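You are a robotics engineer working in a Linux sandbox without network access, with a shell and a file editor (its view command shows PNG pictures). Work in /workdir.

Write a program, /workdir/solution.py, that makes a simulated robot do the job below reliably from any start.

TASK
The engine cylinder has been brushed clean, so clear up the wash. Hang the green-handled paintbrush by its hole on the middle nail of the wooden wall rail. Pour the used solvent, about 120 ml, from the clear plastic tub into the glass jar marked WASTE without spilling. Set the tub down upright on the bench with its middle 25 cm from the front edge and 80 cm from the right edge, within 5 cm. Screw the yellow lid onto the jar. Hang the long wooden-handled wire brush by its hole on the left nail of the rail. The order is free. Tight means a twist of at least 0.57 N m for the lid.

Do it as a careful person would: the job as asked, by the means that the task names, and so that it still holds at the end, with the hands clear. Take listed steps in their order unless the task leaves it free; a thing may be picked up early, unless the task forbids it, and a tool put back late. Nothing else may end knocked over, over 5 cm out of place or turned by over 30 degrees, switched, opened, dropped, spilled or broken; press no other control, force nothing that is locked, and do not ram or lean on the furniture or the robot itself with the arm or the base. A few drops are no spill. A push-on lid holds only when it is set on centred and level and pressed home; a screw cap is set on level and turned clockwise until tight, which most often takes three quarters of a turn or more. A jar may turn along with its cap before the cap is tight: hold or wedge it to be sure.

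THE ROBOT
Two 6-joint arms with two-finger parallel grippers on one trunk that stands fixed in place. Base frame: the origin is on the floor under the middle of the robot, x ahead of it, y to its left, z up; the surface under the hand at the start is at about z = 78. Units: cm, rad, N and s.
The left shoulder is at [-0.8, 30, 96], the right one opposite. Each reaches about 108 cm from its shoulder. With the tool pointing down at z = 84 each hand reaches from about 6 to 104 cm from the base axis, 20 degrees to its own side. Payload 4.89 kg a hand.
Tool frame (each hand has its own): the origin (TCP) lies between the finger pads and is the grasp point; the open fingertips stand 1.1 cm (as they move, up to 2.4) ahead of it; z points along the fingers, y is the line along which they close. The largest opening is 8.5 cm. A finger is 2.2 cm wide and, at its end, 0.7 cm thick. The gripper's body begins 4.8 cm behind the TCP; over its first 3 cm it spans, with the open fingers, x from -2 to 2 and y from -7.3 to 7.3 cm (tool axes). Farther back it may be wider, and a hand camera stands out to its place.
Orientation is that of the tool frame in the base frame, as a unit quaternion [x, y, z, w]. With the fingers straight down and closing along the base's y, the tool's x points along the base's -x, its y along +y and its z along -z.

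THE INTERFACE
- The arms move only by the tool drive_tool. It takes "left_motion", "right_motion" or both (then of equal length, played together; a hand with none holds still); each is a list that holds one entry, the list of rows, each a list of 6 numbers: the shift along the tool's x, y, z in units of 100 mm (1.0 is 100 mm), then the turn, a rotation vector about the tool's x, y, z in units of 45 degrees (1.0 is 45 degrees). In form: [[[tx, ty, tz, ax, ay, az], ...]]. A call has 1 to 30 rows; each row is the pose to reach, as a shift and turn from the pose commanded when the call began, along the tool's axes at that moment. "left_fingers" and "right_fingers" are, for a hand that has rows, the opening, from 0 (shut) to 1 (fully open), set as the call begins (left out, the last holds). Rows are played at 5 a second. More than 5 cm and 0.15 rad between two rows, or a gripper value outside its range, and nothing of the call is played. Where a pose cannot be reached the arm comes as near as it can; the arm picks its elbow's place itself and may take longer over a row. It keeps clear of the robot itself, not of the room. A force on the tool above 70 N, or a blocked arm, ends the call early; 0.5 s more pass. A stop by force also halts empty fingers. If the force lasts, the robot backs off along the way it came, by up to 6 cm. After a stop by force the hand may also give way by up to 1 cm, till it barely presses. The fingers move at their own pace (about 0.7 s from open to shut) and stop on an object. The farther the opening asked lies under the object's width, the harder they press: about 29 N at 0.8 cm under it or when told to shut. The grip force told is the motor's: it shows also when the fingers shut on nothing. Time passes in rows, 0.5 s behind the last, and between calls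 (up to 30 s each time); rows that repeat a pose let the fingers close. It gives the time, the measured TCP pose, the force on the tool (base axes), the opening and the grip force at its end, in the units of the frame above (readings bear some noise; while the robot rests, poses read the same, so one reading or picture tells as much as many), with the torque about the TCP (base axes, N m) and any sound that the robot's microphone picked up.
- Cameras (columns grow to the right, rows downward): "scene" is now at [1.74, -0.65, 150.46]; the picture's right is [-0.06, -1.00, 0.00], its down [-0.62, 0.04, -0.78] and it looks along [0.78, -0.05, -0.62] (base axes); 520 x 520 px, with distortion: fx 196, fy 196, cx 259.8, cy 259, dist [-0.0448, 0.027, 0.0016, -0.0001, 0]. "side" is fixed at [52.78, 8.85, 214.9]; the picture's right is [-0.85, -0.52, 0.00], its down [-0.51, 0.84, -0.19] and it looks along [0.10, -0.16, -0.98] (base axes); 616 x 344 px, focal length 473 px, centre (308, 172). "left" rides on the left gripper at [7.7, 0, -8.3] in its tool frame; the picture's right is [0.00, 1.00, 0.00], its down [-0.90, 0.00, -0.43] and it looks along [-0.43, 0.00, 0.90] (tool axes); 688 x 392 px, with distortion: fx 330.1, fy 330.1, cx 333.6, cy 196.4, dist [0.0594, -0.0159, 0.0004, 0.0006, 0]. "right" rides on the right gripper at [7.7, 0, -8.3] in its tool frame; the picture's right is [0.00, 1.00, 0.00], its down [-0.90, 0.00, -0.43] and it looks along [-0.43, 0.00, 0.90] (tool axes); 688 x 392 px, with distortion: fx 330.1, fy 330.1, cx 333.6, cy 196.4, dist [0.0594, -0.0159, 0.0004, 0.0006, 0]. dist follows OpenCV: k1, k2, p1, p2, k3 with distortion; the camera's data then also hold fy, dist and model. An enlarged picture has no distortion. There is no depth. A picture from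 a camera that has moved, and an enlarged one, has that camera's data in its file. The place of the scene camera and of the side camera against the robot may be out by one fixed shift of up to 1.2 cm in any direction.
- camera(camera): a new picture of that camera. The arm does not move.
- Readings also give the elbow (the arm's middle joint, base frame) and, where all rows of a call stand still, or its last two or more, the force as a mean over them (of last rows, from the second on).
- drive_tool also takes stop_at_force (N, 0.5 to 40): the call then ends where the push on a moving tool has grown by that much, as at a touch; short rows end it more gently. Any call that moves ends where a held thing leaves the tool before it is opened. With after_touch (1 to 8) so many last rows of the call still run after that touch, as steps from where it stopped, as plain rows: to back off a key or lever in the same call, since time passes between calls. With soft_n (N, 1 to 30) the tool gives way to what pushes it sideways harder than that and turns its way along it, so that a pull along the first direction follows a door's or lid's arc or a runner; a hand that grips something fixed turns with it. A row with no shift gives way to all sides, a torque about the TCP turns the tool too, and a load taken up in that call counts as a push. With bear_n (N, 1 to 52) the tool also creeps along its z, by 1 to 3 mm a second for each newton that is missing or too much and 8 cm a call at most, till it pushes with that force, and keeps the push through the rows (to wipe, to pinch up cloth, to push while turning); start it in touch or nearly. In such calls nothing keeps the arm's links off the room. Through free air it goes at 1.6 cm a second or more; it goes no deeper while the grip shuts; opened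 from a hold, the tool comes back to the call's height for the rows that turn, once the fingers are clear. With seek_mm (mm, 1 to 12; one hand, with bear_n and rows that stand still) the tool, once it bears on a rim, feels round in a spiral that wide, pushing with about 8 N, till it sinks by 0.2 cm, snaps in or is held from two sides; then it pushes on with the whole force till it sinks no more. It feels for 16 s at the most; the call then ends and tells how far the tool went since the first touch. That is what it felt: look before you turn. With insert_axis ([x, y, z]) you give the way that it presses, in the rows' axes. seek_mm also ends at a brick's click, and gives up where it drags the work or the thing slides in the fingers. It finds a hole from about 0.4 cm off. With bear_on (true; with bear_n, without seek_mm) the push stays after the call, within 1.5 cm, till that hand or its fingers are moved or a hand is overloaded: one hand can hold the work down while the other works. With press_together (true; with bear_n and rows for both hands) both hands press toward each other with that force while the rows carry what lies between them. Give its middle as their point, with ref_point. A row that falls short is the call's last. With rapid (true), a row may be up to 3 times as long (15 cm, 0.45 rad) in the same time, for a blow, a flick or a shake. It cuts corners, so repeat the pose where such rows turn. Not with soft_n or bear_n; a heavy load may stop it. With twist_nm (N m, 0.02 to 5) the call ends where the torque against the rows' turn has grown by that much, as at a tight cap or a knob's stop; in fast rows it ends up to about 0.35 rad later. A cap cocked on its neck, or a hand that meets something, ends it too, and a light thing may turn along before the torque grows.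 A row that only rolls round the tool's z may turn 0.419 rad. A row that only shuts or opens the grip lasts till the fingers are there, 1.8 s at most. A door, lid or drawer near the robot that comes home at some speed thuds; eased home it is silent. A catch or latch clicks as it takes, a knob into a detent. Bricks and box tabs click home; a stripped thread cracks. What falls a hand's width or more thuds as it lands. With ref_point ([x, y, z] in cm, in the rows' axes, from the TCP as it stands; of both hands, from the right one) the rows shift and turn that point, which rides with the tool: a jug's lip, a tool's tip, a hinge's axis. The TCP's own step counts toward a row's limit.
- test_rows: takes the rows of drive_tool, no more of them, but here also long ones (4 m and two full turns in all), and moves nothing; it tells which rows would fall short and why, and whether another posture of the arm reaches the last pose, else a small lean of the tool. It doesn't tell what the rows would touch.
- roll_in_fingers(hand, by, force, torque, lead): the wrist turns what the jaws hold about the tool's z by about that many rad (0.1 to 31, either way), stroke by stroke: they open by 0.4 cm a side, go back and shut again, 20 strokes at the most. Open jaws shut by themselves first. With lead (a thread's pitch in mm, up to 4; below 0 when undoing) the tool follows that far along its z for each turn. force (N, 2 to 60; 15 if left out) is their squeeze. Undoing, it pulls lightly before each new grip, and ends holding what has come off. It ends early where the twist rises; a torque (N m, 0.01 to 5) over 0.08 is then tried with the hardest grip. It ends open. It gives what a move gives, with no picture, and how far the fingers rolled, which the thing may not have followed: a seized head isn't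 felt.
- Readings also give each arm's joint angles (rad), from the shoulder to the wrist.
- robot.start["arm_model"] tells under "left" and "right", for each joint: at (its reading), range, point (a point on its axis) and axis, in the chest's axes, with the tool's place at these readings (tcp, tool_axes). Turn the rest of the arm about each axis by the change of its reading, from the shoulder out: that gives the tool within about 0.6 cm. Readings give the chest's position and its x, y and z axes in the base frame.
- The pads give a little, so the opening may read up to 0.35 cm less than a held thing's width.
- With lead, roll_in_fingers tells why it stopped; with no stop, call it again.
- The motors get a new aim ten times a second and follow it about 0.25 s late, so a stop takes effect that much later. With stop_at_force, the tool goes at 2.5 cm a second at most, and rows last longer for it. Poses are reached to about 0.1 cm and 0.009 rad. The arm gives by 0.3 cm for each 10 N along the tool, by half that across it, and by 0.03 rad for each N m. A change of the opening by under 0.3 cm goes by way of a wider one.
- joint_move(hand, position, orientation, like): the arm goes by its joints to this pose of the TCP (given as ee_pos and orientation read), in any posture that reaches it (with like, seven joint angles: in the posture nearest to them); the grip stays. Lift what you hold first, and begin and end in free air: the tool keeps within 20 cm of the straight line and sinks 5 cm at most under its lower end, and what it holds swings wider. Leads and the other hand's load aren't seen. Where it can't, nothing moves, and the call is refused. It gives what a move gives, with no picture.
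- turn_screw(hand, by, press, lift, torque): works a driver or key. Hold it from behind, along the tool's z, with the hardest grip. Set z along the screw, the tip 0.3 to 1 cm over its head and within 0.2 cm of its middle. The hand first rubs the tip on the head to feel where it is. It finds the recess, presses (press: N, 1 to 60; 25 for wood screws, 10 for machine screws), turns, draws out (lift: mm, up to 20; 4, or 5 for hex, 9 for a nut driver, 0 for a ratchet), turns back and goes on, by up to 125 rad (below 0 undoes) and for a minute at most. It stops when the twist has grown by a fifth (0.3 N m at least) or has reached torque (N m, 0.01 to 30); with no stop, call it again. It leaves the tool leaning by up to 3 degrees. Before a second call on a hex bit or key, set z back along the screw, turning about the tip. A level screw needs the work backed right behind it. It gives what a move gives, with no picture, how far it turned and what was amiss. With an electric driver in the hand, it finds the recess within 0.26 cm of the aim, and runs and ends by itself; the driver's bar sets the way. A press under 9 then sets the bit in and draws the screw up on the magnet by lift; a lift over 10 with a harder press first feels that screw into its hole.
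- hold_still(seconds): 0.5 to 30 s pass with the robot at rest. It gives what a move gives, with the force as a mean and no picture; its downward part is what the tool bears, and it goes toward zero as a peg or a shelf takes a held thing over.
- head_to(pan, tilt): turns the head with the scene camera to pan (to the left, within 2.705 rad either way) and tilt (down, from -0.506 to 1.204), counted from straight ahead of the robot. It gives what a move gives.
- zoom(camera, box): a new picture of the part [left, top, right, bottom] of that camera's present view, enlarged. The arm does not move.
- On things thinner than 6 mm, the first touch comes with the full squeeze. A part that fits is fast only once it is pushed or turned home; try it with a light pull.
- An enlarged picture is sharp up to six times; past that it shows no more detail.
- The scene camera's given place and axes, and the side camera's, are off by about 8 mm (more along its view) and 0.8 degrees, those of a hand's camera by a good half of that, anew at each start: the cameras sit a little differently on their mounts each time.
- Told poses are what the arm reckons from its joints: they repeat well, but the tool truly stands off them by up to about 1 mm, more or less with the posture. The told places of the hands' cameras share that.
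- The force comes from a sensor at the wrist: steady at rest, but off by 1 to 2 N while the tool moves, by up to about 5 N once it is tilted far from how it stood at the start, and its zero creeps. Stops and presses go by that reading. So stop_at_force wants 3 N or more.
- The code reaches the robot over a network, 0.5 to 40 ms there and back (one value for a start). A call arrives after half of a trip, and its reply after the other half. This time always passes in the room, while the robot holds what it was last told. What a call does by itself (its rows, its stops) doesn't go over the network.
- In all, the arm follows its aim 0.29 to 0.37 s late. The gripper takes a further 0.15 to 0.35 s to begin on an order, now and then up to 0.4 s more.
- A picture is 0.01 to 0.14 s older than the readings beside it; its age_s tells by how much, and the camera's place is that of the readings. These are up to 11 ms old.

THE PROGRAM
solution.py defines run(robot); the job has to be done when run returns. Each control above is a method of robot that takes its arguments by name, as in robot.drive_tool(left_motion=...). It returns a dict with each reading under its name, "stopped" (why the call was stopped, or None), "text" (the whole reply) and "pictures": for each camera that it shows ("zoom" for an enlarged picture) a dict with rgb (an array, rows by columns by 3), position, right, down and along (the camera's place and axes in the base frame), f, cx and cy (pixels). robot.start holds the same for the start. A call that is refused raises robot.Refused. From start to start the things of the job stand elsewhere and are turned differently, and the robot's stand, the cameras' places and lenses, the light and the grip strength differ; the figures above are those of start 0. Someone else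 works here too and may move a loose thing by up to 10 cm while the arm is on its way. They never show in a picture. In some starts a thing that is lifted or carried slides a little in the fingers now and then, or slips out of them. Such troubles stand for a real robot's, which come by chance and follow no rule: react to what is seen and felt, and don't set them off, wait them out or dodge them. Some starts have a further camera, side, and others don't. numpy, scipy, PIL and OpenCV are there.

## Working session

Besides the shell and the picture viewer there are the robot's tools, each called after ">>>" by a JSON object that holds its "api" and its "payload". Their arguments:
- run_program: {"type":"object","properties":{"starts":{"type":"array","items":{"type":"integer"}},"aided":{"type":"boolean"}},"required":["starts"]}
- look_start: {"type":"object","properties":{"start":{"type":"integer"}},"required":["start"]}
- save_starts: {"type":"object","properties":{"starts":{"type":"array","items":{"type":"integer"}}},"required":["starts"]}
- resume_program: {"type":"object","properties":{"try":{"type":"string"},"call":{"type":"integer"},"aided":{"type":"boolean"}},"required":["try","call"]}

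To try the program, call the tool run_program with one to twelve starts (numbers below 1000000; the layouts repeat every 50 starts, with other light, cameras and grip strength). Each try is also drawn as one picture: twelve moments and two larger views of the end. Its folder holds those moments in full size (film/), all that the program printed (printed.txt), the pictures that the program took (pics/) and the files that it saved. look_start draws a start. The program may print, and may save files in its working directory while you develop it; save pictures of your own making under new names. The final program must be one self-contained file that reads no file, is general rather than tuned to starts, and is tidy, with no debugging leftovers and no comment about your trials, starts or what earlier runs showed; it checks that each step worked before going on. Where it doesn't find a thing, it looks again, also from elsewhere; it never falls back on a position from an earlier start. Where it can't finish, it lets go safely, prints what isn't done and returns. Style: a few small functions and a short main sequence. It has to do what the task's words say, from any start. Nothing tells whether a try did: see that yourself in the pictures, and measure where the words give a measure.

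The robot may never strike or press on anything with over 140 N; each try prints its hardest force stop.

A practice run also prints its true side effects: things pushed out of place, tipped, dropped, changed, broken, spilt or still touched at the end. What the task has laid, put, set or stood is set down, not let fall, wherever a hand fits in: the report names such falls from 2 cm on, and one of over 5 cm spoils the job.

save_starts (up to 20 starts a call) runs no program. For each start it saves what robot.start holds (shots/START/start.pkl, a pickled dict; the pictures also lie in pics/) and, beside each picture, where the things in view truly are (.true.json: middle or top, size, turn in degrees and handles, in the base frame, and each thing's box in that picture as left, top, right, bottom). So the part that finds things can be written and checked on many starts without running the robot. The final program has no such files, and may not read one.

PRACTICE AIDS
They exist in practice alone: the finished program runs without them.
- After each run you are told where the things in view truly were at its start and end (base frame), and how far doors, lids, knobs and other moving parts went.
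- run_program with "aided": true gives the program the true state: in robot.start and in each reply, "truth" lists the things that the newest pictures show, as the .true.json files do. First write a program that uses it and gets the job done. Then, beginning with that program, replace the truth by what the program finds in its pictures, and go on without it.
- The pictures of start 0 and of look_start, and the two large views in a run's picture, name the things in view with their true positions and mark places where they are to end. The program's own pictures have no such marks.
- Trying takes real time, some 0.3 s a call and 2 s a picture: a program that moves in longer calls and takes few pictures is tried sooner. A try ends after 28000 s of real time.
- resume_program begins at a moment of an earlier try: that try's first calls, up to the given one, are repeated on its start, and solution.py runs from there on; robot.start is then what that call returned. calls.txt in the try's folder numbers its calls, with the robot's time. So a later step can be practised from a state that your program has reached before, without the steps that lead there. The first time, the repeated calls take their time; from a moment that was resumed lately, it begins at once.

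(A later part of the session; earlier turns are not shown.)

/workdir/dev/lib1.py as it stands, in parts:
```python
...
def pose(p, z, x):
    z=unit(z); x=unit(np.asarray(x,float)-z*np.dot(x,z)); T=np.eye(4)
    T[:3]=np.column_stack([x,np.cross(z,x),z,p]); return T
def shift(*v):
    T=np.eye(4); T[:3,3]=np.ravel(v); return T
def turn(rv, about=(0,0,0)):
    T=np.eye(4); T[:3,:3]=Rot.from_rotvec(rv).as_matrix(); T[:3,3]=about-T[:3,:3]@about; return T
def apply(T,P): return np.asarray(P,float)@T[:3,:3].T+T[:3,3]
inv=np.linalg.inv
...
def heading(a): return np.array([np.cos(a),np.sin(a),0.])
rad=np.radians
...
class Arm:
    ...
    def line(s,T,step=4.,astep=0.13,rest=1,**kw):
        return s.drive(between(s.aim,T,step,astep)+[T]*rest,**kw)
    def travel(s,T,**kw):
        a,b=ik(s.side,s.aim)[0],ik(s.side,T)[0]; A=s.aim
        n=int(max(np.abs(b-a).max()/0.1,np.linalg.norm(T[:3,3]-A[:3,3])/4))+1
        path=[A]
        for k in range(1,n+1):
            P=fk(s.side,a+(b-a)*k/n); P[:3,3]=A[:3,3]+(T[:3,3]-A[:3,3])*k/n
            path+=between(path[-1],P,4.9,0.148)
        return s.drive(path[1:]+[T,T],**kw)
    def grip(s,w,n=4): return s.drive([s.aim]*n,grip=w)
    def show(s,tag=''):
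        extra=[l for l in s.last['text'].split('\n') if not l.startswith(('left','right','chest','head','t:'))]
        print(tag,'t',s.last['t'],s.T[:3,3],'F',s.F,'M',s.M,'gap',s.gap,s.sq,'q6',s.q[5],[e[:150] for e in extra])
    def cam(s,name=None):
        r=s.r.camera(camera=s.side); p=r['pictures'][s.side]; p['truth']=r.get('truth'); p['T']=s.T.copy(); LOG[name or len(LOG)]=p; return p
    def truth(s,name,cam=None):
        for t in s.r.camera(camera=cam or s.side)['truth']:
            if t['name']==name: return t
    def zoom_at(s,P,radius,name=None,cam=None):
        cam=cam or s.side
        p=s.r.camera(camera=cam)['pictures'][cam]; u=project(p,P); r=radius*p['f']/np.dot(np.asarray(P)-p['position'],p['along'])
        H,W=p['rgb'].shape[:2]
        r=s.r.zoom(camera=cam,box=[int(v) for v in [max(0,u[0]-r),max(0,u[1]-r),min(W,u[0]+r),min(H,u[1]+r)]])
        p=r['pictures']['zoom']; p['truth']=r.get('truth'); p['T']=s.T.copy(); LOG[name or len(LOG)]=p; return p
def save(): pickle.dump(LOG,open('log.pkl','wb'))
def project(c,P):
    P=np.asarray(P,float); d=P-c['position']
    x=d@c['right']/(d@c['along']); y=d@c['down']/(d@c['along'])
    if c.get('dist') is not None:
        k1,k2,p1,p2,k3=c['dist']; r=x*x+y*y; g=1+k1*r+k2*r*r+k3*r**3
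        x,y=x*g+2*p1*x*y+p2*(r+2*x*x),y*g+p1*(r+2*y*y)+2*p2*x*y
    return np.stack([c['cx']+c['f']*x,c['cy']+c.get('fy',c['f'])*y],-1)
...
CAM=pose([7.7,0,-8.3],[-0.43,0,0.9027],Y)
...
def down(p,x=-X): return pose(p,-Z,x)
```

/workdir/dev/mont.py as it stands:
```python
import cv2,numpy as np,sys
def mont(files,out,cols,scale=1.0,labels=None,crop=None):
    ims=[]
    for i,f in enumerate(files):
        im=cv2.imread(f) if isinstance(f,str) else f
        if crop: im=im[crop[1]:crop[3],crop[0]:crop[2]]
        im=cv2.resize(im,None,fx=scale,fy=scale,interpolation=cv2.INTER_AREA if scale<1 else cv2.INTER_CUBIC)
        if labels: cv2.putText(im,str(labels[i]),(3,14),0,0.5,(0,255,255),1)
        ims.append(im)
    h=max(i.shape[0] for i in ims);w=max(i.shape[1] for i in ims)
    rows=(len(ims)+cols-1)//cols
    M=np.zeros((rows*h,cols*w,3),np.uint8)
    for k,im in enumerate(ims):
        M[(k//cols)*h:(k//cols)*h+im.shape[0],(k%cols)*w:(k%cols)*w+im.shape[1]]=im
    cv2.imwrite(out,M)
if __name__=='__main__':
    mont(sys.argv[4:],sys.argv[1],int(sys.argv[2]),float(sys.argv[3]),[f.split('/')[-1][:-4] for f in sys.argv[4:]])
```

>>> {"api": "run_program", "payload": {"starts": [1,3,22,28,34,41], "aided": true}}

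```text
start 1: the program ran to its end; ended at 85 s after 51 calls; force stops 0; side effects: none; picture: runs/012_start1/film.png
truly, at the start (base frame, cm): pale bristled brush middle [79.3, -22.4, 84.1], turned 54.0 degrees; middle nail top [99.5, -2.0, 130.4], turned -90.0 degrees; wash tub middle [84.7, -22.8, 80.7], turned -144.0 degrees; waste jar middle [61.9, -41.3, 84.9], turned -126.0 degrees; wash bench top [62.2, 0.0, 78.0], turned -90.0 degrees; wire brush middle [46.5, 30.4, 80.0], turned -3.0 degrees; left nail top [99.5, 9.0, 130.4], turned -90.0 degrees
truly, at the end (base frame, cm): pale bristled brush middle [79.3, -22.4, 84.1], turned 54.0 degrees; middle nail top [99.5, -2.0, 130.4], turned -90.0 degrees; wash tub middle [84.7, -22.8, 80.7], turned -144.0 degrees; waste jar middle [61.9, -41.3, 84.9], turned -126.0 degrees; wash bench top [62.2, 0.0, 78.0], turned -90.0 degrees; wire brush middle [46.5, 30.4, 80.0], turned -3.0 degrees; left nail top [99.5, 9.0, 130.4], turned -90.0 degrees; lid middle [42.0, -25.0, 78.7], turned -90.0 degrees
truly, parts that move: vice jaw slides from 0 (shut) to 80 (open) mm: 0 at the start, 0 to 0 on the way, 0 at the end; vice screw bar turns from 0 (shut) to 200 (open) degrees: 0 at the start, 0 to 0 on the way, 0 at the end; parts scale tare button slides from 0 (shut) to 2 (open) mm: -0 at the start, -0 to -0 on the way, -0 at the end
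right 0 [ 17.89 -29.67 102.79] [  7.78 -11.33   4.02] [-0.99 -1.18  2.31  1.29  1.42 -1.08] None
right 1 [ 38.98 -45.71  86.83] [-0.02  0.06 -0.07] [-0.85 -0.17  2.49  2.01  1.19 -1.11] None
right 2 [31.47 -6.92 86.83] [-0.22  0.05  0.03] [0.89 0.21 2.15 2.22 2.04 0.72] None
right 3 [ 40.09 -21.19  95.75] [-0.11  0.06 -0.02] [ 0.21 -0.24  2.32  2.23  1.57  1.91] None
right 4 [ 41.65 -29.25  95.75] [-0.07  0.04 -0.03] [-0.04 -0.31  2.36  2.19  1.54 -2.13] None
left 0 [ 25.39  -6.92 102.79] [ 0.02  0.02 -0.04] [ 0.96 -0.07  2.12  2.5   1.63  0.13] None
left 1 [ 22.78 -33.28  86.83] [ 1.16 11.95  7.21] [1.2  0.43 1.66 2.25 1.87 0.37] None
left 2 [51.88 -6.55 86.83] [0.09 0.05 0.13] [ 0.43  0.52  1.73  2.27  1.08 -0.39] None
left 3 [ 44.25 -21.37  95.75] [0.08 0.04 0.12] [ 0.85  0.56  1.37  2.08  1.58 -1.88] None
left 4 [ 38.2  -26.93  95.75] [0.09 0.07 0.08] [0.96 0.61 1.29 2.06 1.59 2.04] None
 t 85.1 [ 78.33   1.79 128.44] F [2.6 1.  0. ] M [-0.11 -0.03 -0.18] gap 8.53 0.1 q6 -2.381 []

start 3: the program ran to its end; ended at 86 s after 51 calls; force stops 0; side effects: none; picture: runs/012_start3/film.png
truly, at the start (base frame, cm): pale bristled brush middle [84.3, -7.4, 84.1], turned 54.0 degrees; middle nail top [104.5, 13.0, 130.4], turned -90.0 degrees; wash tub middle [89.7, -7.8, 80.7], turned -144.0 degrees; waste jar middle [51.8, -26.9, 84.9], turned 26.0 degrees; wash bench top [67.3, 15.0, 78.0], turned -90.0 degrees; wire brush middle [68.5, 42.2, 80.0], turned -106.0 degrees; left nail top [104.5, 24.0, 130.4], turned -90.0 degrees
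truly, at the end (base frame, cm): pale bristled brush middle [84.3, -7.4, 84.1], turned 54.0 degrees; middle nail top [104.5, 13.0, 130.4], turned -90.0 degrees; wash tub middle [89.7, -7.8, 80.7], turned -144.0 degrees; waste jar middle [52.2, -23.4, 84.9], turned -22.0 degrees; wash bench top [67.3, 15.0, 78.0], turned -90.0 degrees; wire brush middle [68.5, 42.2, 80.0], turned -106.0 degrees; left nail top [104.5, 24.0, 130.4], turned -90.0 degrees
truly, parts that move: vice jaw slides from 0 (shut) to 80 (open) mm: 0 at the start, 0 to 0 on the way, 0 at the end; vice screw bar turns from 0 (shut) to 200 (open) degrees: 0 at the start, 0 to 0 on the way, 0 at the end; degreaser spray trigger turns from 0 (shut) to 20 (open) degrees: -0 at the start, -0 to -0 on the way, -0 at the end
right 0 [ 24.51 -19.85 102.79] [-0.02  0.01  0.04] [ 0.38 -0.9   2.52  2.07  1.55 -0.03] None
right 1 [ 48.6  -30.86  86.83] [ 0.02 -0.01  0.36] [-0.34  0.08  2.29  2.19  1.09 -0.8 ] None
right 2 [32.76  5.33 86.83] [-0.03 -0.02  0.03] [1.02 0.41 1.88 2.19 2.05 0.63] None
right 3 [44.3  -6.7  95.75] [-0.02 -0.    0.  ] [0.49 0.08 2.04 2.26 1.58 1.98] None
right 4 [ 47.59 -14.22  95.75] [-0.    0.04 -0.01] [ 0.31  0.02  2.09  2.27  1.56 -2.  ] None
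left 0 [ 27.5    4.92 102.79] [-0.05 -0.04 -0.02] [ 0.75 -0.35  2.33  2.44  1.61  0.09] None
left 1 [ 29.52 -21.5   86.83] [-0.02  0.01  0.01] [1.19 0.65 1.48 2.07 2.06 0.55] None
left 2 [53.53  9.88 86.83] [-0.01  0.03 -0.03] [ 0.15  0.35  1.99  2.29  1.08 -0.52] None
left 3 [48.58 -6.04 95.75] [-0.02  0.01  0.01] [ 0.63  0.34  1.7   2.19  1.57 -1.92] None
left 4 [ 43.59 -12.56  95.75] [0.02 0.02 0.  ] [0.77 0.39 1.63 2.17 1.59 2.01] None
 t 85.7 [ 83.44  16.64 128.24] F [-2.7 -0.6  1.5] M [-0.09  0.33 -0.16] gap 8.53 0.1 q6 -2.302 []

start 22: the program ran to its end; ended at 83 s after 51 calls; force stops 0; side effects: none; picture: runs/012_start22/film.png
truly, at the start (base frame, cm): pale bristled brush middle [79.3, -22.4, 84.1], turned 54.0 degrees; middle nail top [99.5, -2.0, 130.4], turned -90.0 degrees; wash tub middle [84.7, -22.8, 80.7], turned -144.0 degrees; waste jar middle [67.5, -4.2, 84.9], turned 47.0 degrees; wash bench top [62.2, 0.0, 78.0], turned -90.0 degrees; wire brush middle [57.0, 34.3, 80.0], turned -28.0 degrees; left nail top [99.5, 9.0, 130.4], turned -90.0 degrees
truly, at the end (base frame, cm): pale bristled brush middle [79.3, -22.4, 84.1], turned 54.0 degrees; middle nail top [99.5, -2.0, 130.4], turned -90.0 degrees; wash tub middle [84.7, -22.8, 80.7], turned -144.0 degrees; waste jar middle [67.5, -4.2, 84.9], turned 47.0 degrees; wash bench top [62.2, 0.0, 78.0], turned -90.0 degrees; wire brush middle [57.0, 34.3, 80.0], turned -28.0 degrees; left nail top [99.5, 9.0, 130.4], turned -90.0 degrees; lid middle [42.0, -25.0, 78.7], turned -90.0 degrees
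truly, parts that move: vice jaw slides from 0 (shut) to 80 (open) mm: 0 at the start, 0 to 0 on the way, 0 at the end; vice screw bar turns from 0 (shut) to 200 (open) degrees: 0 at the start, 0 to 0 on the way, 0 at the end; parts scale tare button slides from 0 (shut) to 2 (open) mm: -0 at the start, -0 to -0 on the way, -0 at the end
right 0 [ 17.89 -29.67 102.79] [  7.87 -11.46   4.04] [-0.98 -1.17  2.31  1.3   1.43 -1.07] None
right 1 [ 38.98 -45.71  86.83] [-0.01  0.06  0.04] [-0.86 -0.17  2.49  2.01  1.18 -1.12] None
right 2 [31.47 -6.92 86.83] [-0.18  0.02  0.02] [0.89 0.21 2.15 2.22 2.04 0.73] None
right 3 [ 40.09 -21.19  95.75] [-0.07  0.07  0.02] [ 0.21 -0.24  2.32  2.23  1.57  1.91] None
right 4 [ 41.65 -29.25  95.75] [-0.03  0.04  0.02] [-0.04 -0.31  2.37  2.2   1.53 -2.13] None
left 0 [ 25.39  -6.92 102.79] [-0.05  0.01  0.04] [ 0.96 -0.07  2.12  2.5   1.63  0.12] None
left 1 [ 22.78 -33.28  86.83] [ 1.18 11.93  7.24] [1.2  0.43 1.66 2.25 1.87 0.37] None
left 2 [51.88 -6.55 86.83] [0.02 0.07 0.09] [ 0.43  0.52  1.73  2.27  1.08 -0.39] None
left 3 [ 44.25 -21.37  95.75] [-0.05  0.06  0.06] [ 0.85  0.56  1.37  2.08  1.57 -1.88] None
left 4 [ 38.2  -26.93  95.75] [0.03 0.04 0.04] [0.96 0.61 1.29 2.05 1.59 2.03] None
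 t 83.4 [ 78.33   1.7  128.35] F [-4.4 -4.6  4.2] M [-0.3   0.85  0.56] gap 8.53 0.1 q6 -2.381 []

start 28: the program ran to its end; ended at 88 s after 52 calls; force stops 0; side effects: none; picture: runs/012_start28/film.png
truly, at the start (base frame, cm): pale bristled brush middle [79.3, -27.4, 84.1], turned 54.0 degrees; middle nail top [99.5, -7.0, 130.4], turned -90.0 degrees; wash tub middle [84.7, -27.8, 80.7], turned -144.0 degrees; waste jar middle [66.5, -46.1, 84.9], turned 62.0 degrees; wash bench top [62.3, -5.0, 78.0], turned -90.0 degrees; wire brush middle [44.8, 26.0, 80.0], turned -57.0 degrees; left nail top [99.5, 4.0, 130.4], turned -90.0 degrees
truly, at the end (base frame, cm): pale bristled brush middle [79.3, -27.4, 84.1], turned 54.0 degrees; middle nail top [99.5, -7.0, 130.4], turned -90.0 degrees; wash tub middle [84.7, -27.8, 80.7], turned -144.0 degrees; waste jar middle [66.5, -46.1, 84.9], turned 62.0 degrees; wash bench top [62.3, -5.0, 78.0], turned -90.0 degrees; wire brush middle [44.8, 26.0, 80.0], turned -57.0 degrees; left nail top [99.5, 4.0, 130.4], turned -90.0 degrees; lid middle [42.0, -30.0, 78.7], turned -90.0 degrees
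truly, parts that move: vice jaw slides from 0 (shut) to 80 (open) mm: 0 at the start, 0 to 0 on the way, 0 at the end; vice screw bar turns from 0 (shut) to 200 (open) degrees: 0 at the start, 0 to 0 on the way, 0 at the end; parts scale tare button slides from 0 (shut) to 2 (open) mm: -0 at the start, -0 to -0 on the way, -0 at the end
right 0 [ 17.51 -31.76 102.79] [  8.43 -11.54   4.29] [-0.99 -1.14  2.32  1.37  1.47 -1.  ] None
right 1 [ 36.53 -50.2   86.83] [-0.05  0.19 -0.07] [-1.04 -0.21  2.51  1.97  1.2  -1.18] None
right 2 [ 33.7  -10.79  86.83] [-0.16  0.1   0.18] [0.79 0.18 2.18 2.21 2.03 0.74] None
right 3 [ 40.56 -25.98  95.75] [-0.01  0.08  0.06] [ 0.07 -0.3   2.35  2.2   1.56  1.9 ] None
right 4 [ 41.15 -34.18  95.75] [-0.08  0.13  0.05] [-0.19 -0.37  2.4   2.17  1.53 -2.16] None
left 0 [ 25.93 -11.44 102.79] [-0.09  0.03  0.02] [1.   0.04 2.02 2.5  1.64 0.13] None
left 1 [ 22.55 -37.72  86.83] [ 1.84 14.62  8.9 ] [1.19 0.43 1.63 2.28 1.84 0.33] None
left 2 [ 52.42 -11.85  86.83] [-0.02 -0.06 -0.15] [ 0.5   0.61  1.59  2.24  1.07 -0.35] None
left 3 [ 44.35 -26.44  95.75] [-0.03 -0.12 -0.06] [ 0.89  0.67  1.19  2.    1.57 -1.87] None
left 4 [ 38.14 -31.82  95.75] [-0.01  0.01 -0.03] [1.   0.72 1.1  1.97 1.59 2.04] None
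 t 87.6 [ 78.65  -3.43 127.98] F [1.2 0.7 5.8] M [-0.11  0.91  0.04] gap 8.53 0.0 q6 -2.402 []

start 34: the program ran to its end; ended at 85 s after 51 calls; force stops 0; side effects: none; picture: runs/012_start34/film.png
truly, at the start (base frame, cm): pale bristled brush middle [79.3, -22.4, 84.1], turned 54.0 degrees; middle nail top [99.5, -2.0, 130.4], turned -90.0 degrees; wash tub middle [84.7, -22.8, 80.7], turned -144.0 degrees; waste jar middle [65.0, -43.4, 84.9], turned 90.0 degrees; wash bench top [62.2, 0.0, 78.0], turned -90.0 degrees; wire brush middle [70.3, 34.9, 80.0], turned 162.0 degrees; left nail top [99.5, 9.0, 130.4], turned -90.0 degrees
truly, at the end (base frame, cm): pale bristled brush middle [79.3, -22.4, 84.1], turned 54.0 degrees; middle nail top [99.5, -2.0, 130.4], turned -90.0 degrees; wash tub middle [84.7, -22.8, 80.7], turned -144.0 degrees; waste jar middle [65.0, -43.4, 84.9], turned 90.0 degrees; wash bench top [62.2, 0.0, 78.0], turned -90.0 degrees; wire brush middle [70.3, 34.9, 80.0], turned 162.0 degrees; left nail top [99.5, 9.0, 130.4], turned -90.0 degrees; lid middle [42.0, -25.0, 78.7], turned -90.0 degrees
truly, parts that move: vice jaw slides from 0 (shut) to 80 (open) mm: 0 at the start, 0 to 0 on the way, 0 at the end; vice screw bar turns from 0 (shut) to 200 (open) degrees: 0 at the start, 0 to 0 on the way, 0 at the end
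right 0 [ 17.89 -29.67 102.79] [  7.82 -11.34   4.1 ] [-0.97 -1.17  2.31  1.3   1.43 -1.06] None
right 1 [ 38.98 -45.71  86.83] [0.02 0.06 0.01] [-0.86 -0.17  2.49  2.01  1.18 -1.11] None
right 2 [31.47 -6.92 86.83] [-0.06  0.06  0.06] [0.89 0.21 2.15 2.22 2.04 0.73] None
right 3 [ 40.09 -21.19  95.75] [-0.01 -0.    0.09] [ 0.2  -0.24  2.32  2.23  1.57  1.91] None
right 4 [ 41.65 -29.25  95.75] [ 0.02  0.05 -0.02] [-0.04 -0.31  2.36  2.2   1.54 -2.13] None
left 0 [ 25.39  -6.92 102.79] [-0.03  0.03  0.04] [ 0.96 -0.07  2.12  2.5   1.63  0.12] None
left 1 [ 22.78 -33.28  86.83] [ 1.16 12.06  7.32] [1.2  0.43 1.66 2.26 1.87 0.37] None
left 2 [51.88 -6.55 86.83] [ 0.01  0.1  -0.1 ] [ 0.43  0.53  1.73  2.27  1.07 -0.39] None
left 3 [ 44.25 -21.37  95.75] [ 0.04  0.06 -0.09] [ 0.84  0.56  1.37  2.08  1.57 -1.88] None
left 4 [ 38.2  -26.93  95.75] [ 0.02  0.05 -0.02] [0.96 0.61 1.29 2.04 1.59 2.03] None
 t 85.4 [ 78.46   1.76 128.08] F [2.  1.7 3.7] M [ 0.01  0.55 -0.25] gap 8.52 0.1 q6 -2.379 []

start 41: the program ran to its end; ended at 89 s after 51 calls; force stops 0; side effects: none; picture: runs/012_start41/film.png
truly, at the start (base frame, cm): pale bristled brush middle [84.3, -27.4, 84.1], turned 54.0 degrees; middle nail top [104.5, -7.0, 130.4], turned -90.0 degrees; wash tub middle [89.7, -27.8, 80.7], turned -144.0 degrees; waste jar middle [52.6, -46.9, 84.9], turned -30.0 degrees; wash bench top [67.3, -5.0, 78.0], turned -90.0 degrees; wire brush middle [68.6, 24.3, 80.0], turned -83.0 degrees; left nail top [104.5, 4.0, 130.4], turned -90.0 degrees
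truly, at the end (base frame, cm): pale bristled brush middle [84.3, -27.4, 84.1], turned 54.0 degrees; middle nail top [104.5, -7.0, 130.4], turned -90.0 degrees; wash tub middle [89.7, -27.8, 80.7], turned -144.0 degrees; waste jar middle [52.6, -46.9, 84.9], turned -30.0 degrees; wash bench top [67.3, -5.0, 78.0], turned -90.0 degrees; wire brush middle [68.6, 24.3, 80.0], turned -83.0 degrees; left nail top [104.5, 4.0, 130.4], turned -90.0 degrees; lid middle [47.0, -30.0, 78.7], turned -90.0 degrees
truly, parts that move: vice jaw slides from 0 (shut) to 80 (open) mm: 0 at the start, 0 to 0 on the way, 0 at the end; vice screw bar turns from 0 (shut) to 200 (open) degrees: 0 at the start, 0 to 0 on the way, 0 at the end
right 0 [ 22.46 -30.85 102.79] [ 3.46 -5.83  2.15] [-0.95 -1.33  2.37  1.25  1.32 -0.94] None
right 1 [ 40.79 -49.98  86.83] [-0.03  0.12 -0.15] [-0.93 -0.1   2.45  2.07  1.15 -1.02] None
right 2 [ 39.42 -10.5   86.83] [-0.14  0.15  0.06] [0.71 0.26 2.09 2.22 2.04 0.7 ] None
right 3 [ 45.71 -25.93  95.75] [-0.02  0.12 -0.01] [ 0.07 -0.15  2.25  2.25  1.57  1.93] None
right 4 [ 45.99 -34.15  95.75] [-0.03  0.13 -0.09] [-0.16 -0.22  2.31  2.23  1.53 -2.09] None
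left 0 [ 29.95 -12.33 102.79] [-0.02 -0.03  0.03] [0.96 0.09 1.95 2.49 1.64 0.14] None
left 1 [ 27.99 -38.75  86.83] [ 0.83 10.6   6.45] [1.18 0.62 1.38 2.15 1.9  0.38] None
left 2 [ 56.42 -11.32  86.83] [ 0.05  0.02 -0.09] [ 0.47  0.65  1.52  2.22  1.07 -0.32] None
left 3 [ 49.16 -26.32  95.75] [ 0.01 -0.02  0.01] [ 0.84  0.73  1.09  1.97  1.58 -1.86] None
left 4 [ 43.25 -32.03  95.75] [-0.03  0.01 -0.01] [0.95 0.78 0.99 1.93 1.59 2.04] None
 t 88.8 [ 83.5   -3.34 128.16] F [-0.9  0.4 -1.7] M [ 0.04 -0.26 -0.08] gap 8.52 0.1 q6 -2.391 []
```

```bash
cd /workdir/dev; cat > cal.py <<'E'
from lib1 import *
from mont import mont
from scipy.optimize import least_squares
def yellow(rgb):
    a=cv2.GaussianBlur(rgb.astype(np.float32),(0,0),1); return (np.minimum(a[...,0],a[...,1])-a[...,2])/(a.max(-1)+10)
def campose(c): return pose(c['position'],c['along'],c['right'])
def fix(c,d):
    C=campose(c)@shift(d[:3])@turn(d[3:]); return {**c,'position':C[:3,3],'right':C[:3,0],'down':C[:3,1],'along':C[:3,2]}
an=np.linspace(0,2*np.pi,120,endpoint=False); circ=np.c_[np.cos(an),np.sin(an),0*an]; dirs=circ[::5,:2]
S=[1,3,22,28,34,41]
for s in S:
    L=pickle.load(open(f'../runs/012_start{s}/log.pkl','rb'))
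    for side in ('right','left'):
        V=[]
        for i in range(5):
            c=L[f'cal_{side}{i}']; m=(yellow(c['rgb'])>0.3).astype(np.uint8); m=cv2.morphologyEx(m,cv2.MORPH_OPEN,np.ones((9,9)))
            k=max(cv2.findContours(m,0,1)[0],key=cv2.contourArea)[:,0]
            V.append((c,(k@dirs.T).max(0)))
        lid=[t for t in V[3][0]['truth'] if t['name']=='lid'][0]['centre']
        def res(p):
            P=np.vstack([circ*p[9]+p[6:9]+Z*h for h in (-0.7,0.65)])
            return np.concatenate([(project(fix(c,p[:6]),P)@dirs.T).max(0)-sup for c,sup in V]+[p[:3]/0.3*2,p[3:6]/0.005*2])
        r=least_squares(res,np.r_[np.zeros(6),lid,4.28],loss='soft_l1')
        print(s,side,r.x[:3],np.degrees(r.x[3:6]),'err',r.x[6:9]-lid,r.x[9].round(3),r.fun[:-6].reshape(5,-1).std(1))
print(inv(L['jar']['T'])@campose(L['jar']),inv(L['cal_right1']['T'])@campose(L['cal_right1']),L['cal_right1']['cx'])
ims=[]
for s in (1,22,34):
    L=pickle.load(open(f'../runs/012_start{s}/log.pkl','rb'))
    ims+=[L[k]['rgb'][...,::-1] for k in ('survey_l','survey_r','edge','paint','rail','nail')]
mont(ims,'/tmp/a.png',3,0.8)
E
python3 cal.py
```

```text
1 right [-0.3   0.34 -0.18] [ 0.09  0.27 -0.6 ] err [ 0.   -0.    0.12] 4.257 [0.59 0.85 0.63 0.61 1.65]
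1 left [-0.14  0.12 -0.5 ] [ 0.6  -0.11 -0.27] err [ 0.    0.04 -0.38] 4.213 [0.52 0.65 0.69 0.68 0.69]
3 right [-0.42  0.22 -0.01] [ 0.93 -0.11 -0.02] err [ 0.01 -0.03 -0.03] 4.251 [0.44 0.73 0.74 0.63 0.69]
3 left [ 0.13 -0.43 -0.23] [ 0.52  0.01 -0.02] err [ 0.13 -0.12 -0.5 ] 4.219 [0.42 0.74 0.66 0.69 0.49]
22 right [-0.32 -0.35  1.73] [ 0.3  -0.06 -0.17] err [ 0.03 -0.03  0.14] 4.263 [0.59 0.86 0.77 0.56 0.6 ]
22 left [0.07 0.23 0.09] [ 0.33  0.65 -0.08] err [ 0.11 -0.07 -0.05] 4.263 [0.4  0.61 0.75 0.62 0.62]
28 right [-0.35  0.51 -0.56] [ 0.01 -0.2   0.2 ] err [-0.01 -0.03  0.08] 4.274 [0.51 0.72 0.81 0.62 0.76]
28 left [ 0.15  0.26 -0.84] [0.11 0.03 0.03] err [ 0.05 -0.08 -0.19] 4.256 [0.36 0.65 0.76 0.61 0.55]
34 right [ 0.22 -0.11 -0.04] [-0.34 -0.24 -0.39] err [ 0.   -0.01  0.04] 4.258 [0.58 1.   0.78 0.65 0.5 ]
34 left [-0.27  0.3   0.05] [ 0.19 -0.03  0.06] err [0.07 0.02 0.15] 4.29 [0.43 0.7  0.79 0.68 0.53]
41 right [ 0.1  -0.71  1.05] [-0.34 -0.31  0.48] err [-0.02 -0.1  -0.44] 4.208 [0.67 0.98 1.16 0.59 0.59]
41 left [-0.24  0.48 -0.02] [ 0.28  0.6  -0.12] err [-0.06  0.02 -0.23] 4.243 [0.48 0.58 0.67 0.58 0.57]
[[ 0.   -0.9  -0.43  7.76]
 [ 1.    0.    0.    0.02]
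 [ 0.   -0.43  0.9  -8.36]
 [ 0.    0.    0.    1.  ]] [[-0.   -0.9  -0.43  7.7 ]
 [ 1.   -0.   -0.    0.05]
 [ 0.   -0.43  0.9  -8.36]
 [ 0.    0.    0.    1.  ]] -102.7
```

View /tmp/a.png

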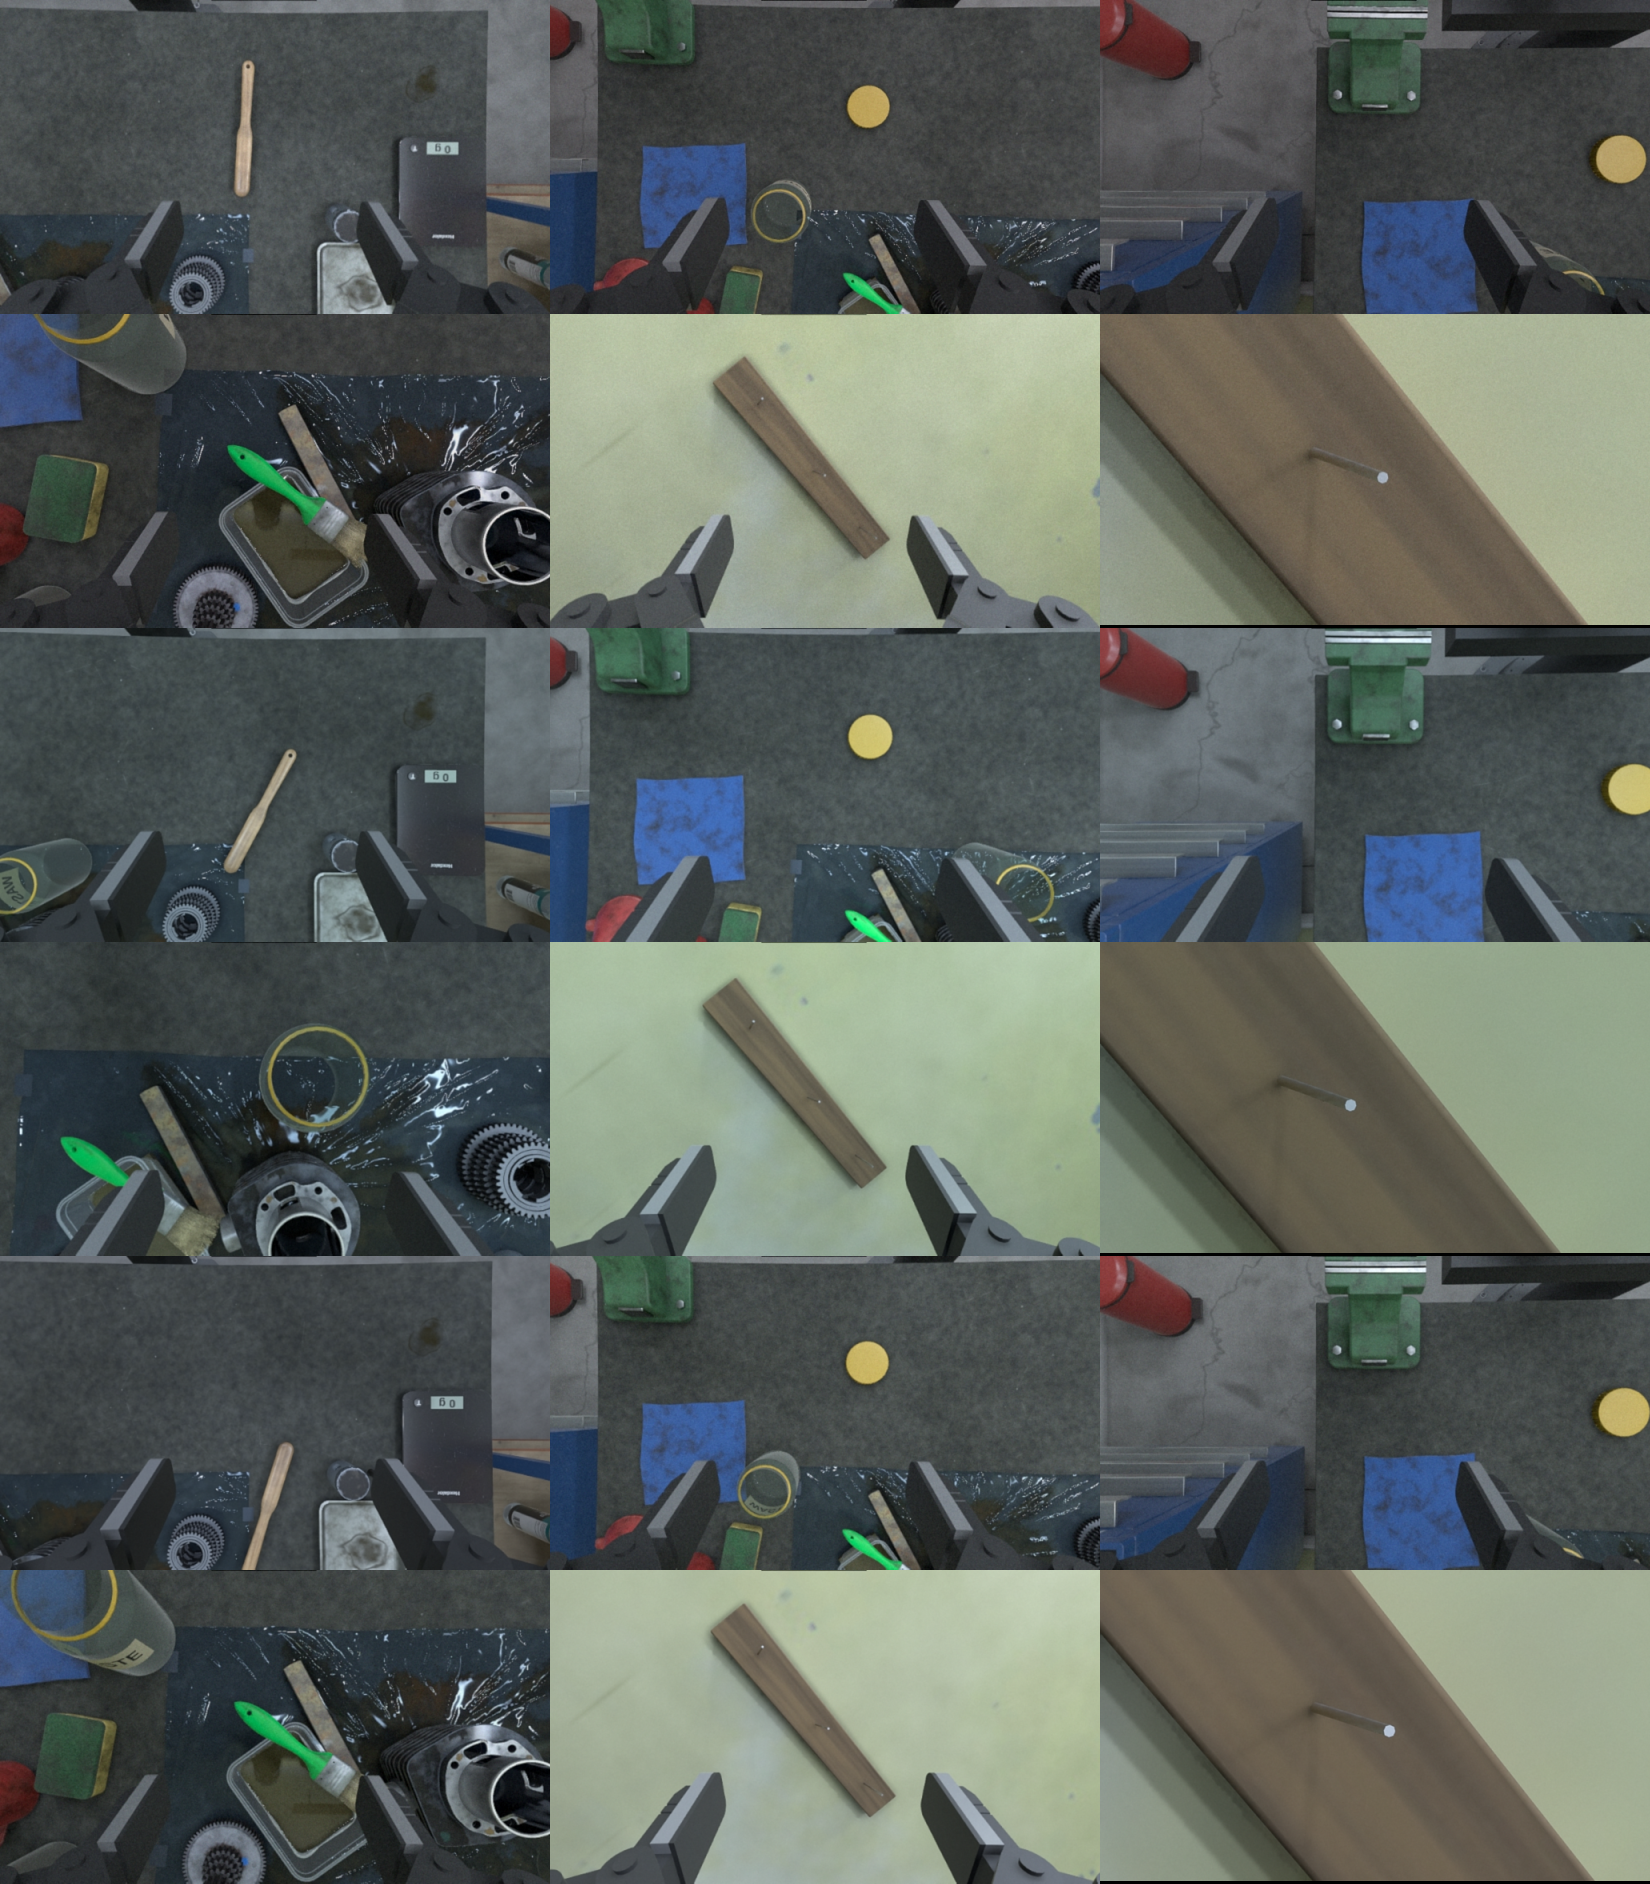

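```bash
cd /workdir/dev; cat > e8.py <<'E'
def run(robot):
    R=Arm(robot,'right'); L=Arm(robot,'left')
    tr={t['name']:t for t in robot.start['truth']}
    nd=np.array([np.cos(rad(10)),0,-np.sin(rad(10))])
    L.travel(down([38,50,125]))
    for A,name,nail,s0,sh,ztip,op,sg in ((R,'pale bristled brush','middle nail',-0.9,-7.55,83.6,3,1),(L,'wire brush','left nail',-5.3,-12.25,80.0,5,-1)):
        t=tr[name]; d=heading(rad(t['yaw'])); c=np.array(t['centre']); p=c+d*s0; p[2]=ztip
        al=rad(7)
        G=down(p,-d)@turn(Y*al)@shift(0,0,-2.4)
        A.travel(shift(0,0,12)@G,grip=op); A.line(shift(0,0,2)@G,rest=3); A.cam()
        A.line(G,step=0.3,stop_at_force=5); A.show('down')
        A.grip(0); A.show('grip'); print(A.truth(name))
        A.line(shift(0,0,3)@A.aim,step=0.7,rest=3); A.show('up'); t=A.truth(name); print(t)
        hole=c+d*sh; hole[2]=84.1 if A is R else 81.4
        h=apply(inv(G),hole); print('hole',h)
        A.zoom_at(apply(A.T,h),1.2)
        A.line(shift(-10,0,30)@A.aim)
        H=pose(h,h-CAM[:3,3],X)
        tip=np.array(tr[nail]['top'])+[-2.15,0,0.45]
        N=pose(tip,nd,Z)@turn(Z*rad(-25*sg))
        A.travel(shift(0,0,7)@N@shift(0,0,-10)@inv(H)); A.zoom_at(apply(A.T,h),1.2)
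        A.line(N@shift(0,0,-3)@inv(H),rest=4); A.show('pre'); A.cam(); A.zoom_at(apply(A.T,h),1.2)
        if A is R:
          for k in range(6):
            A.line(shift(0,0.04 if k<3 else -0.04,0)@A.aim,rest=3); p=A.zoom_at(apply(A.T,h),1.2); q=robot.camera(camera='left')
            print(A.aim[:3,3],A.T[:3,3],q['right_ee_pos'],p['position'],'L',q['left_ee_pos'],q['pictures']['left']['position'])
          A.line(shift(-25,-30,0)@A.aim)
    save()
E
cat lib1.py e8.py > ../solution.py
```

```text
(no output)
```

>>> {"api": "run_program", "payload": {"starts": [0], "aided": true}}

```text
start 0: the program crashed; ended at 32 s after 24 calls; force stops 0; side effects: brush is still touched; picture: runs/013_start0/film.png
truly, at the start (base frame, cm): pale bristled brush middle [79.3, -27.4, 84.1], turned 54.0 degrees; middle nail top [99.5, -7.0, 130.4], turned -90.0 degrees; wash tub middle [84.7, -27.8, 80.7], turned -144.0 degrees; waste jar middle [56.9, -25.2, 84.9], turned 166.0 degrees; wash bench top [62.2, -5.0, 78.0], turned -90.0 degrees; wire brush middle [67.6, 16.3, 80.0], turned 94.0 degrees; left nail top [99.5, 4.0, 130.4], turned -90.0 degrees
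truly, at the end (base frame, cm): pale bristled brush middle [93.0, -10.2, 124.6], turned -114.0 degrees; middle nail top [99.5, -7.0, 130.4], turned -90.0 degrees; wash tub middle [85.2, -28.1, 80.7], turned -143.0 degrees; waste jar middle [56.9, -25.2, 84.9], turned 166.0 degrees; wash bench top [62.2, -5.0, 78.0], turned -90.0 degrees; wire brush middle [67.6, 16.3, 80.0], turned 94.0 degrees; left nail top [99.5, 4.0, 130.4], turned -90.0 degrees; cylinder barrel middle [82.1, -11.4, 84.3], turned -90.0 degrees
down t 12.0 [ 78.92 -27.92  85.98] F [ 0.6 -0.4  0.4] M [0.08 0.07 0.  ] gap 2.95 0.1 q6 -0.895 []
grip t 13.8 [ 78.93 -27.92  86.02] F [ 0.5 -0.3  1.3] M [0.09 0.04 0.01] gap 1.44 28.9 q6 -0.895 []
{'name': 'pale bristled brush', 'centre': [79.3, -27.4, 84.1], 'size': [18.9, 4.2, 1.2], 'yaw': 53.0, 'tilt': 0, 'foot_top_z': [83.5, 84.7]}
up t 16.1 [ 78.91 -27.95  88.99] F [ 0.5 -0.4 -0.9] M [0.05 0.07 0.  ] gap 1.44 28.8 q6 -0.895 []
{'name': 'pale bristled brush', 'centre': [79.3, -27.4, 87.1], 'size': [18.9, 4.2, 1.2], 'yaw': 53.0, 'tilt': 0, 'foot_top_z': [86.5, 87.7]}
hole [ 6.66 -0.    2.71]
pre t 29.9 [ 91.25 -10.   125.54] F [-2.7  1.4  2.8] M [-0.14  0.38 -0.13] gap 1.44 28.1 q6 2.73 []
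Traceback (most recent call last):
  File "solution.py", line 132, in run
    print(A.aim[:3,3],A.T[:3,3],q['right_ee_pos'],p['position'],'L',q['left_ee_pos'],q['pictures']['left']['position'])
                                ~^^^^^^^^^^^^^^^^
KeyError: 'right_ee_pos'
```

```bash
cd /workdir/dev; python3 -c "
from mont import *; import pickle
L=pickle.load(open('../runs/013_start0/log.pkl','rb'))
K=[0,1,2,3,4,7,11,12,13,14,15]
mont([L[k]['rgb'][...,::-1] for k in K],'/tmp/a.png',3,0.75,K)"
```

```text
Traceback (most recent call last):
  File "<string>", line 3, in <module>
    L=pickle.load(open('../runs/013_start0/log.pkl','rb'))
                  ~~~~^^^^^^^^^^^^^^^^^^^^^^^^^^^^^^^^^^^
FileNotFoundError: [Errno 2] No such file or directory: '../runs/013_start0/log.pkl'
```

View /tmp/a.png

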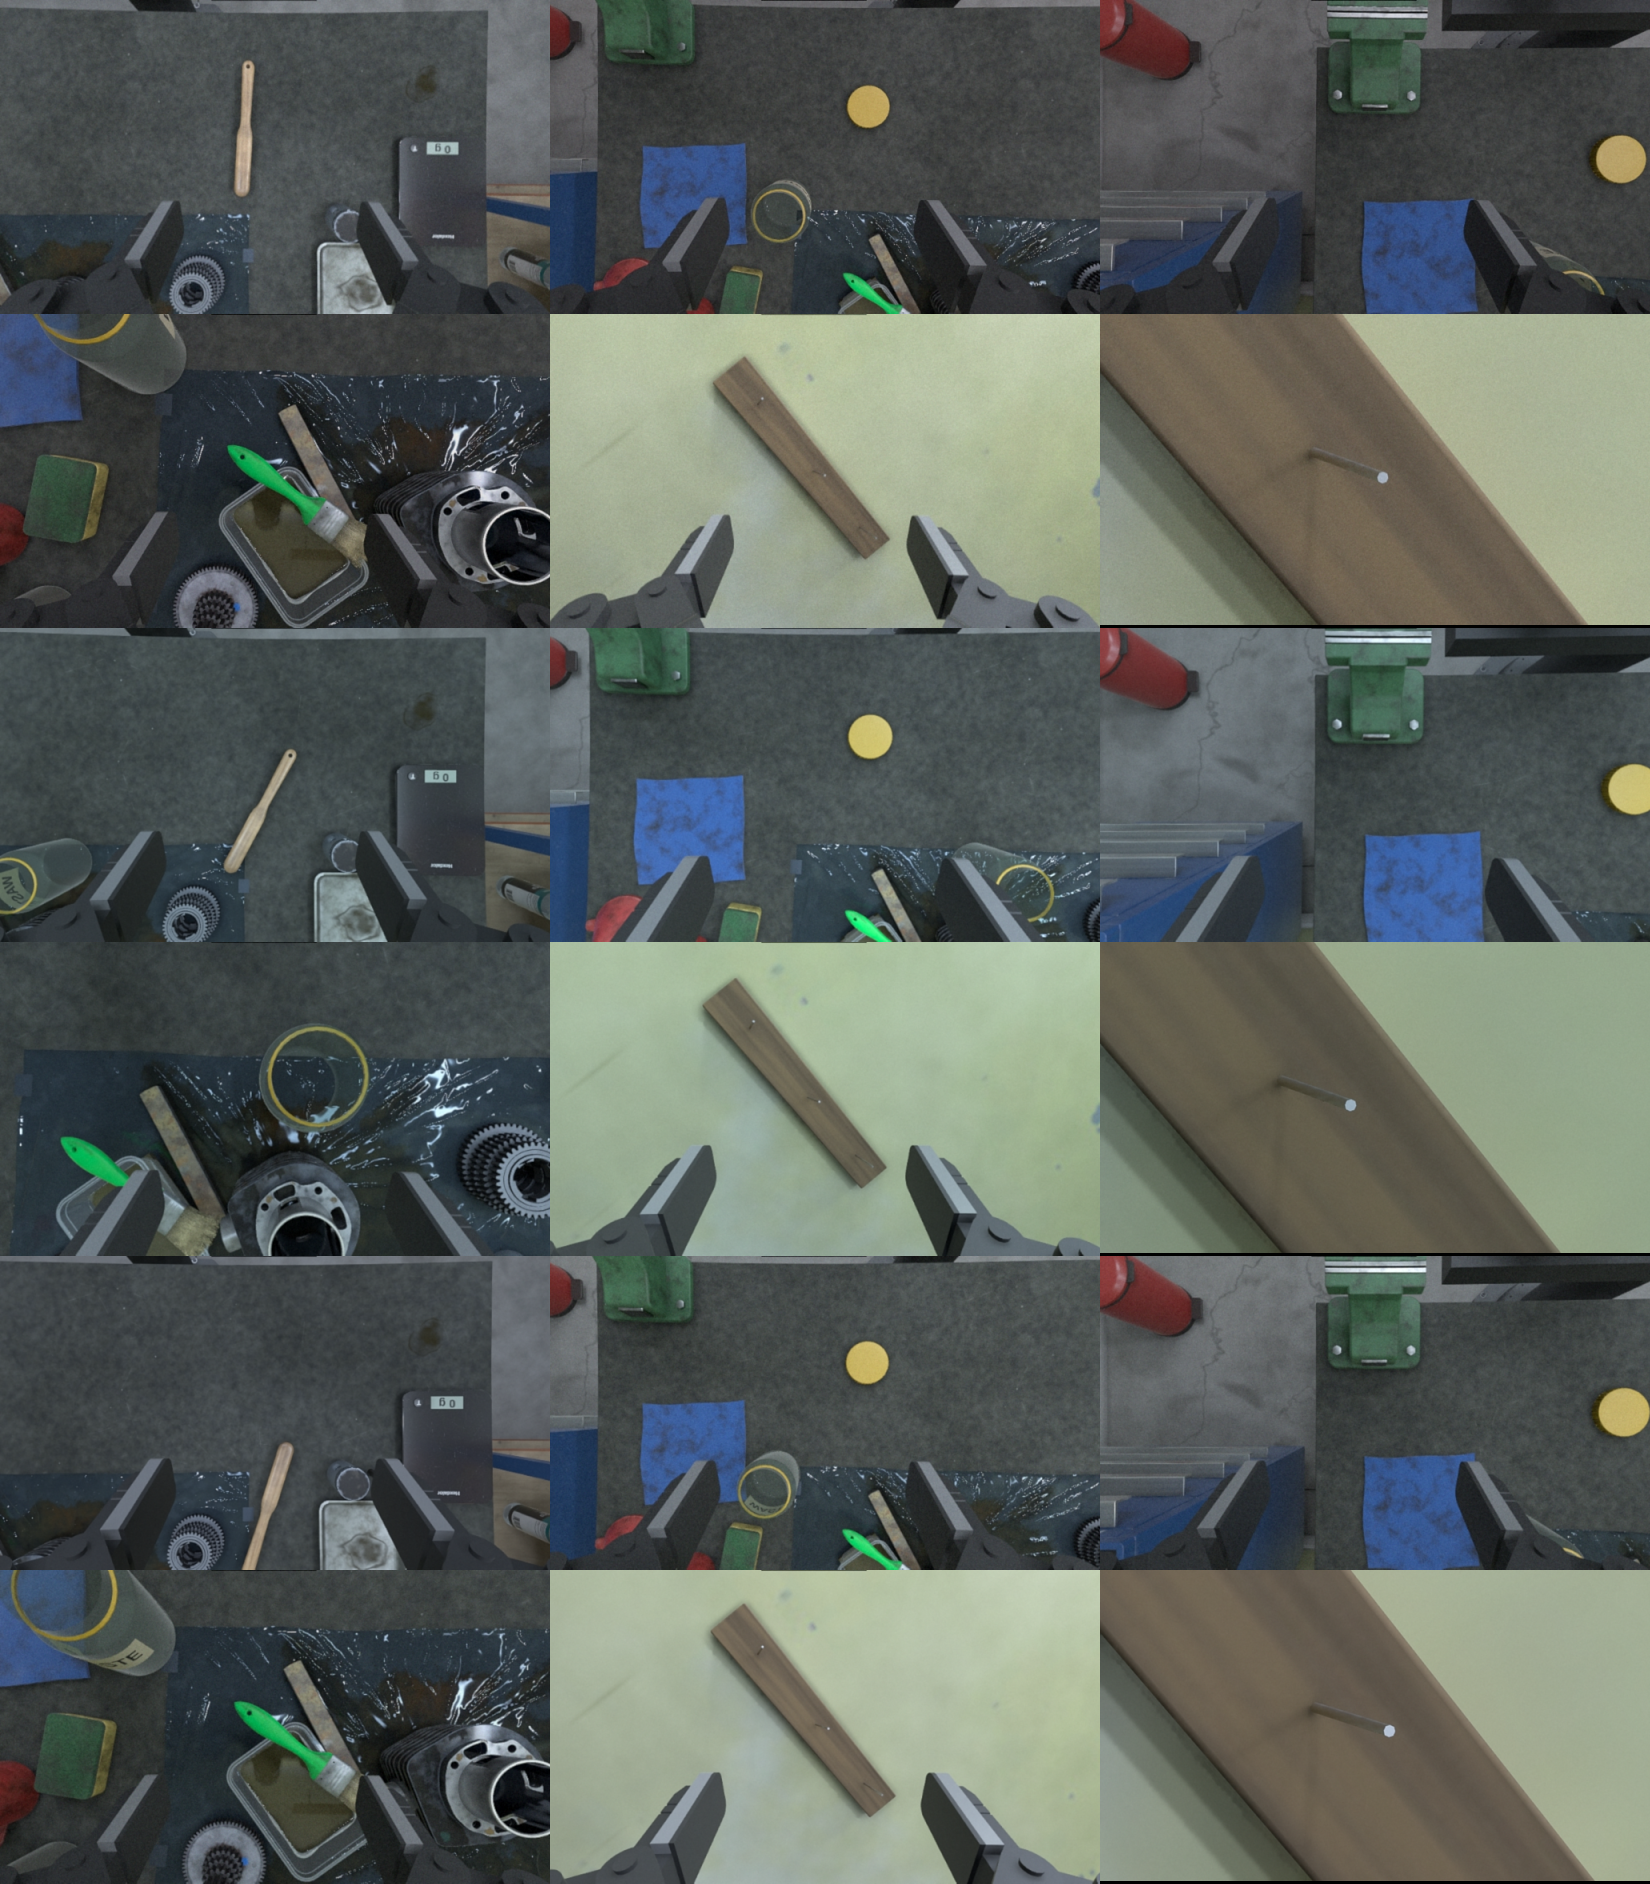

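```bash
cd /workdir/dev; sed -i "s/q=robot.camera(camera='left')/q=robot.hold_still(seconds=1); c=robot.camera(camera='left')/; s/q\['pictures'\]/c['pictures']/; s/-7.55,83.6,/-7.55,83.75,/" e8.py; cat lib1.py e8.py > ../solution.py; rm /tmp/a.png
```

```text
(no output)
```

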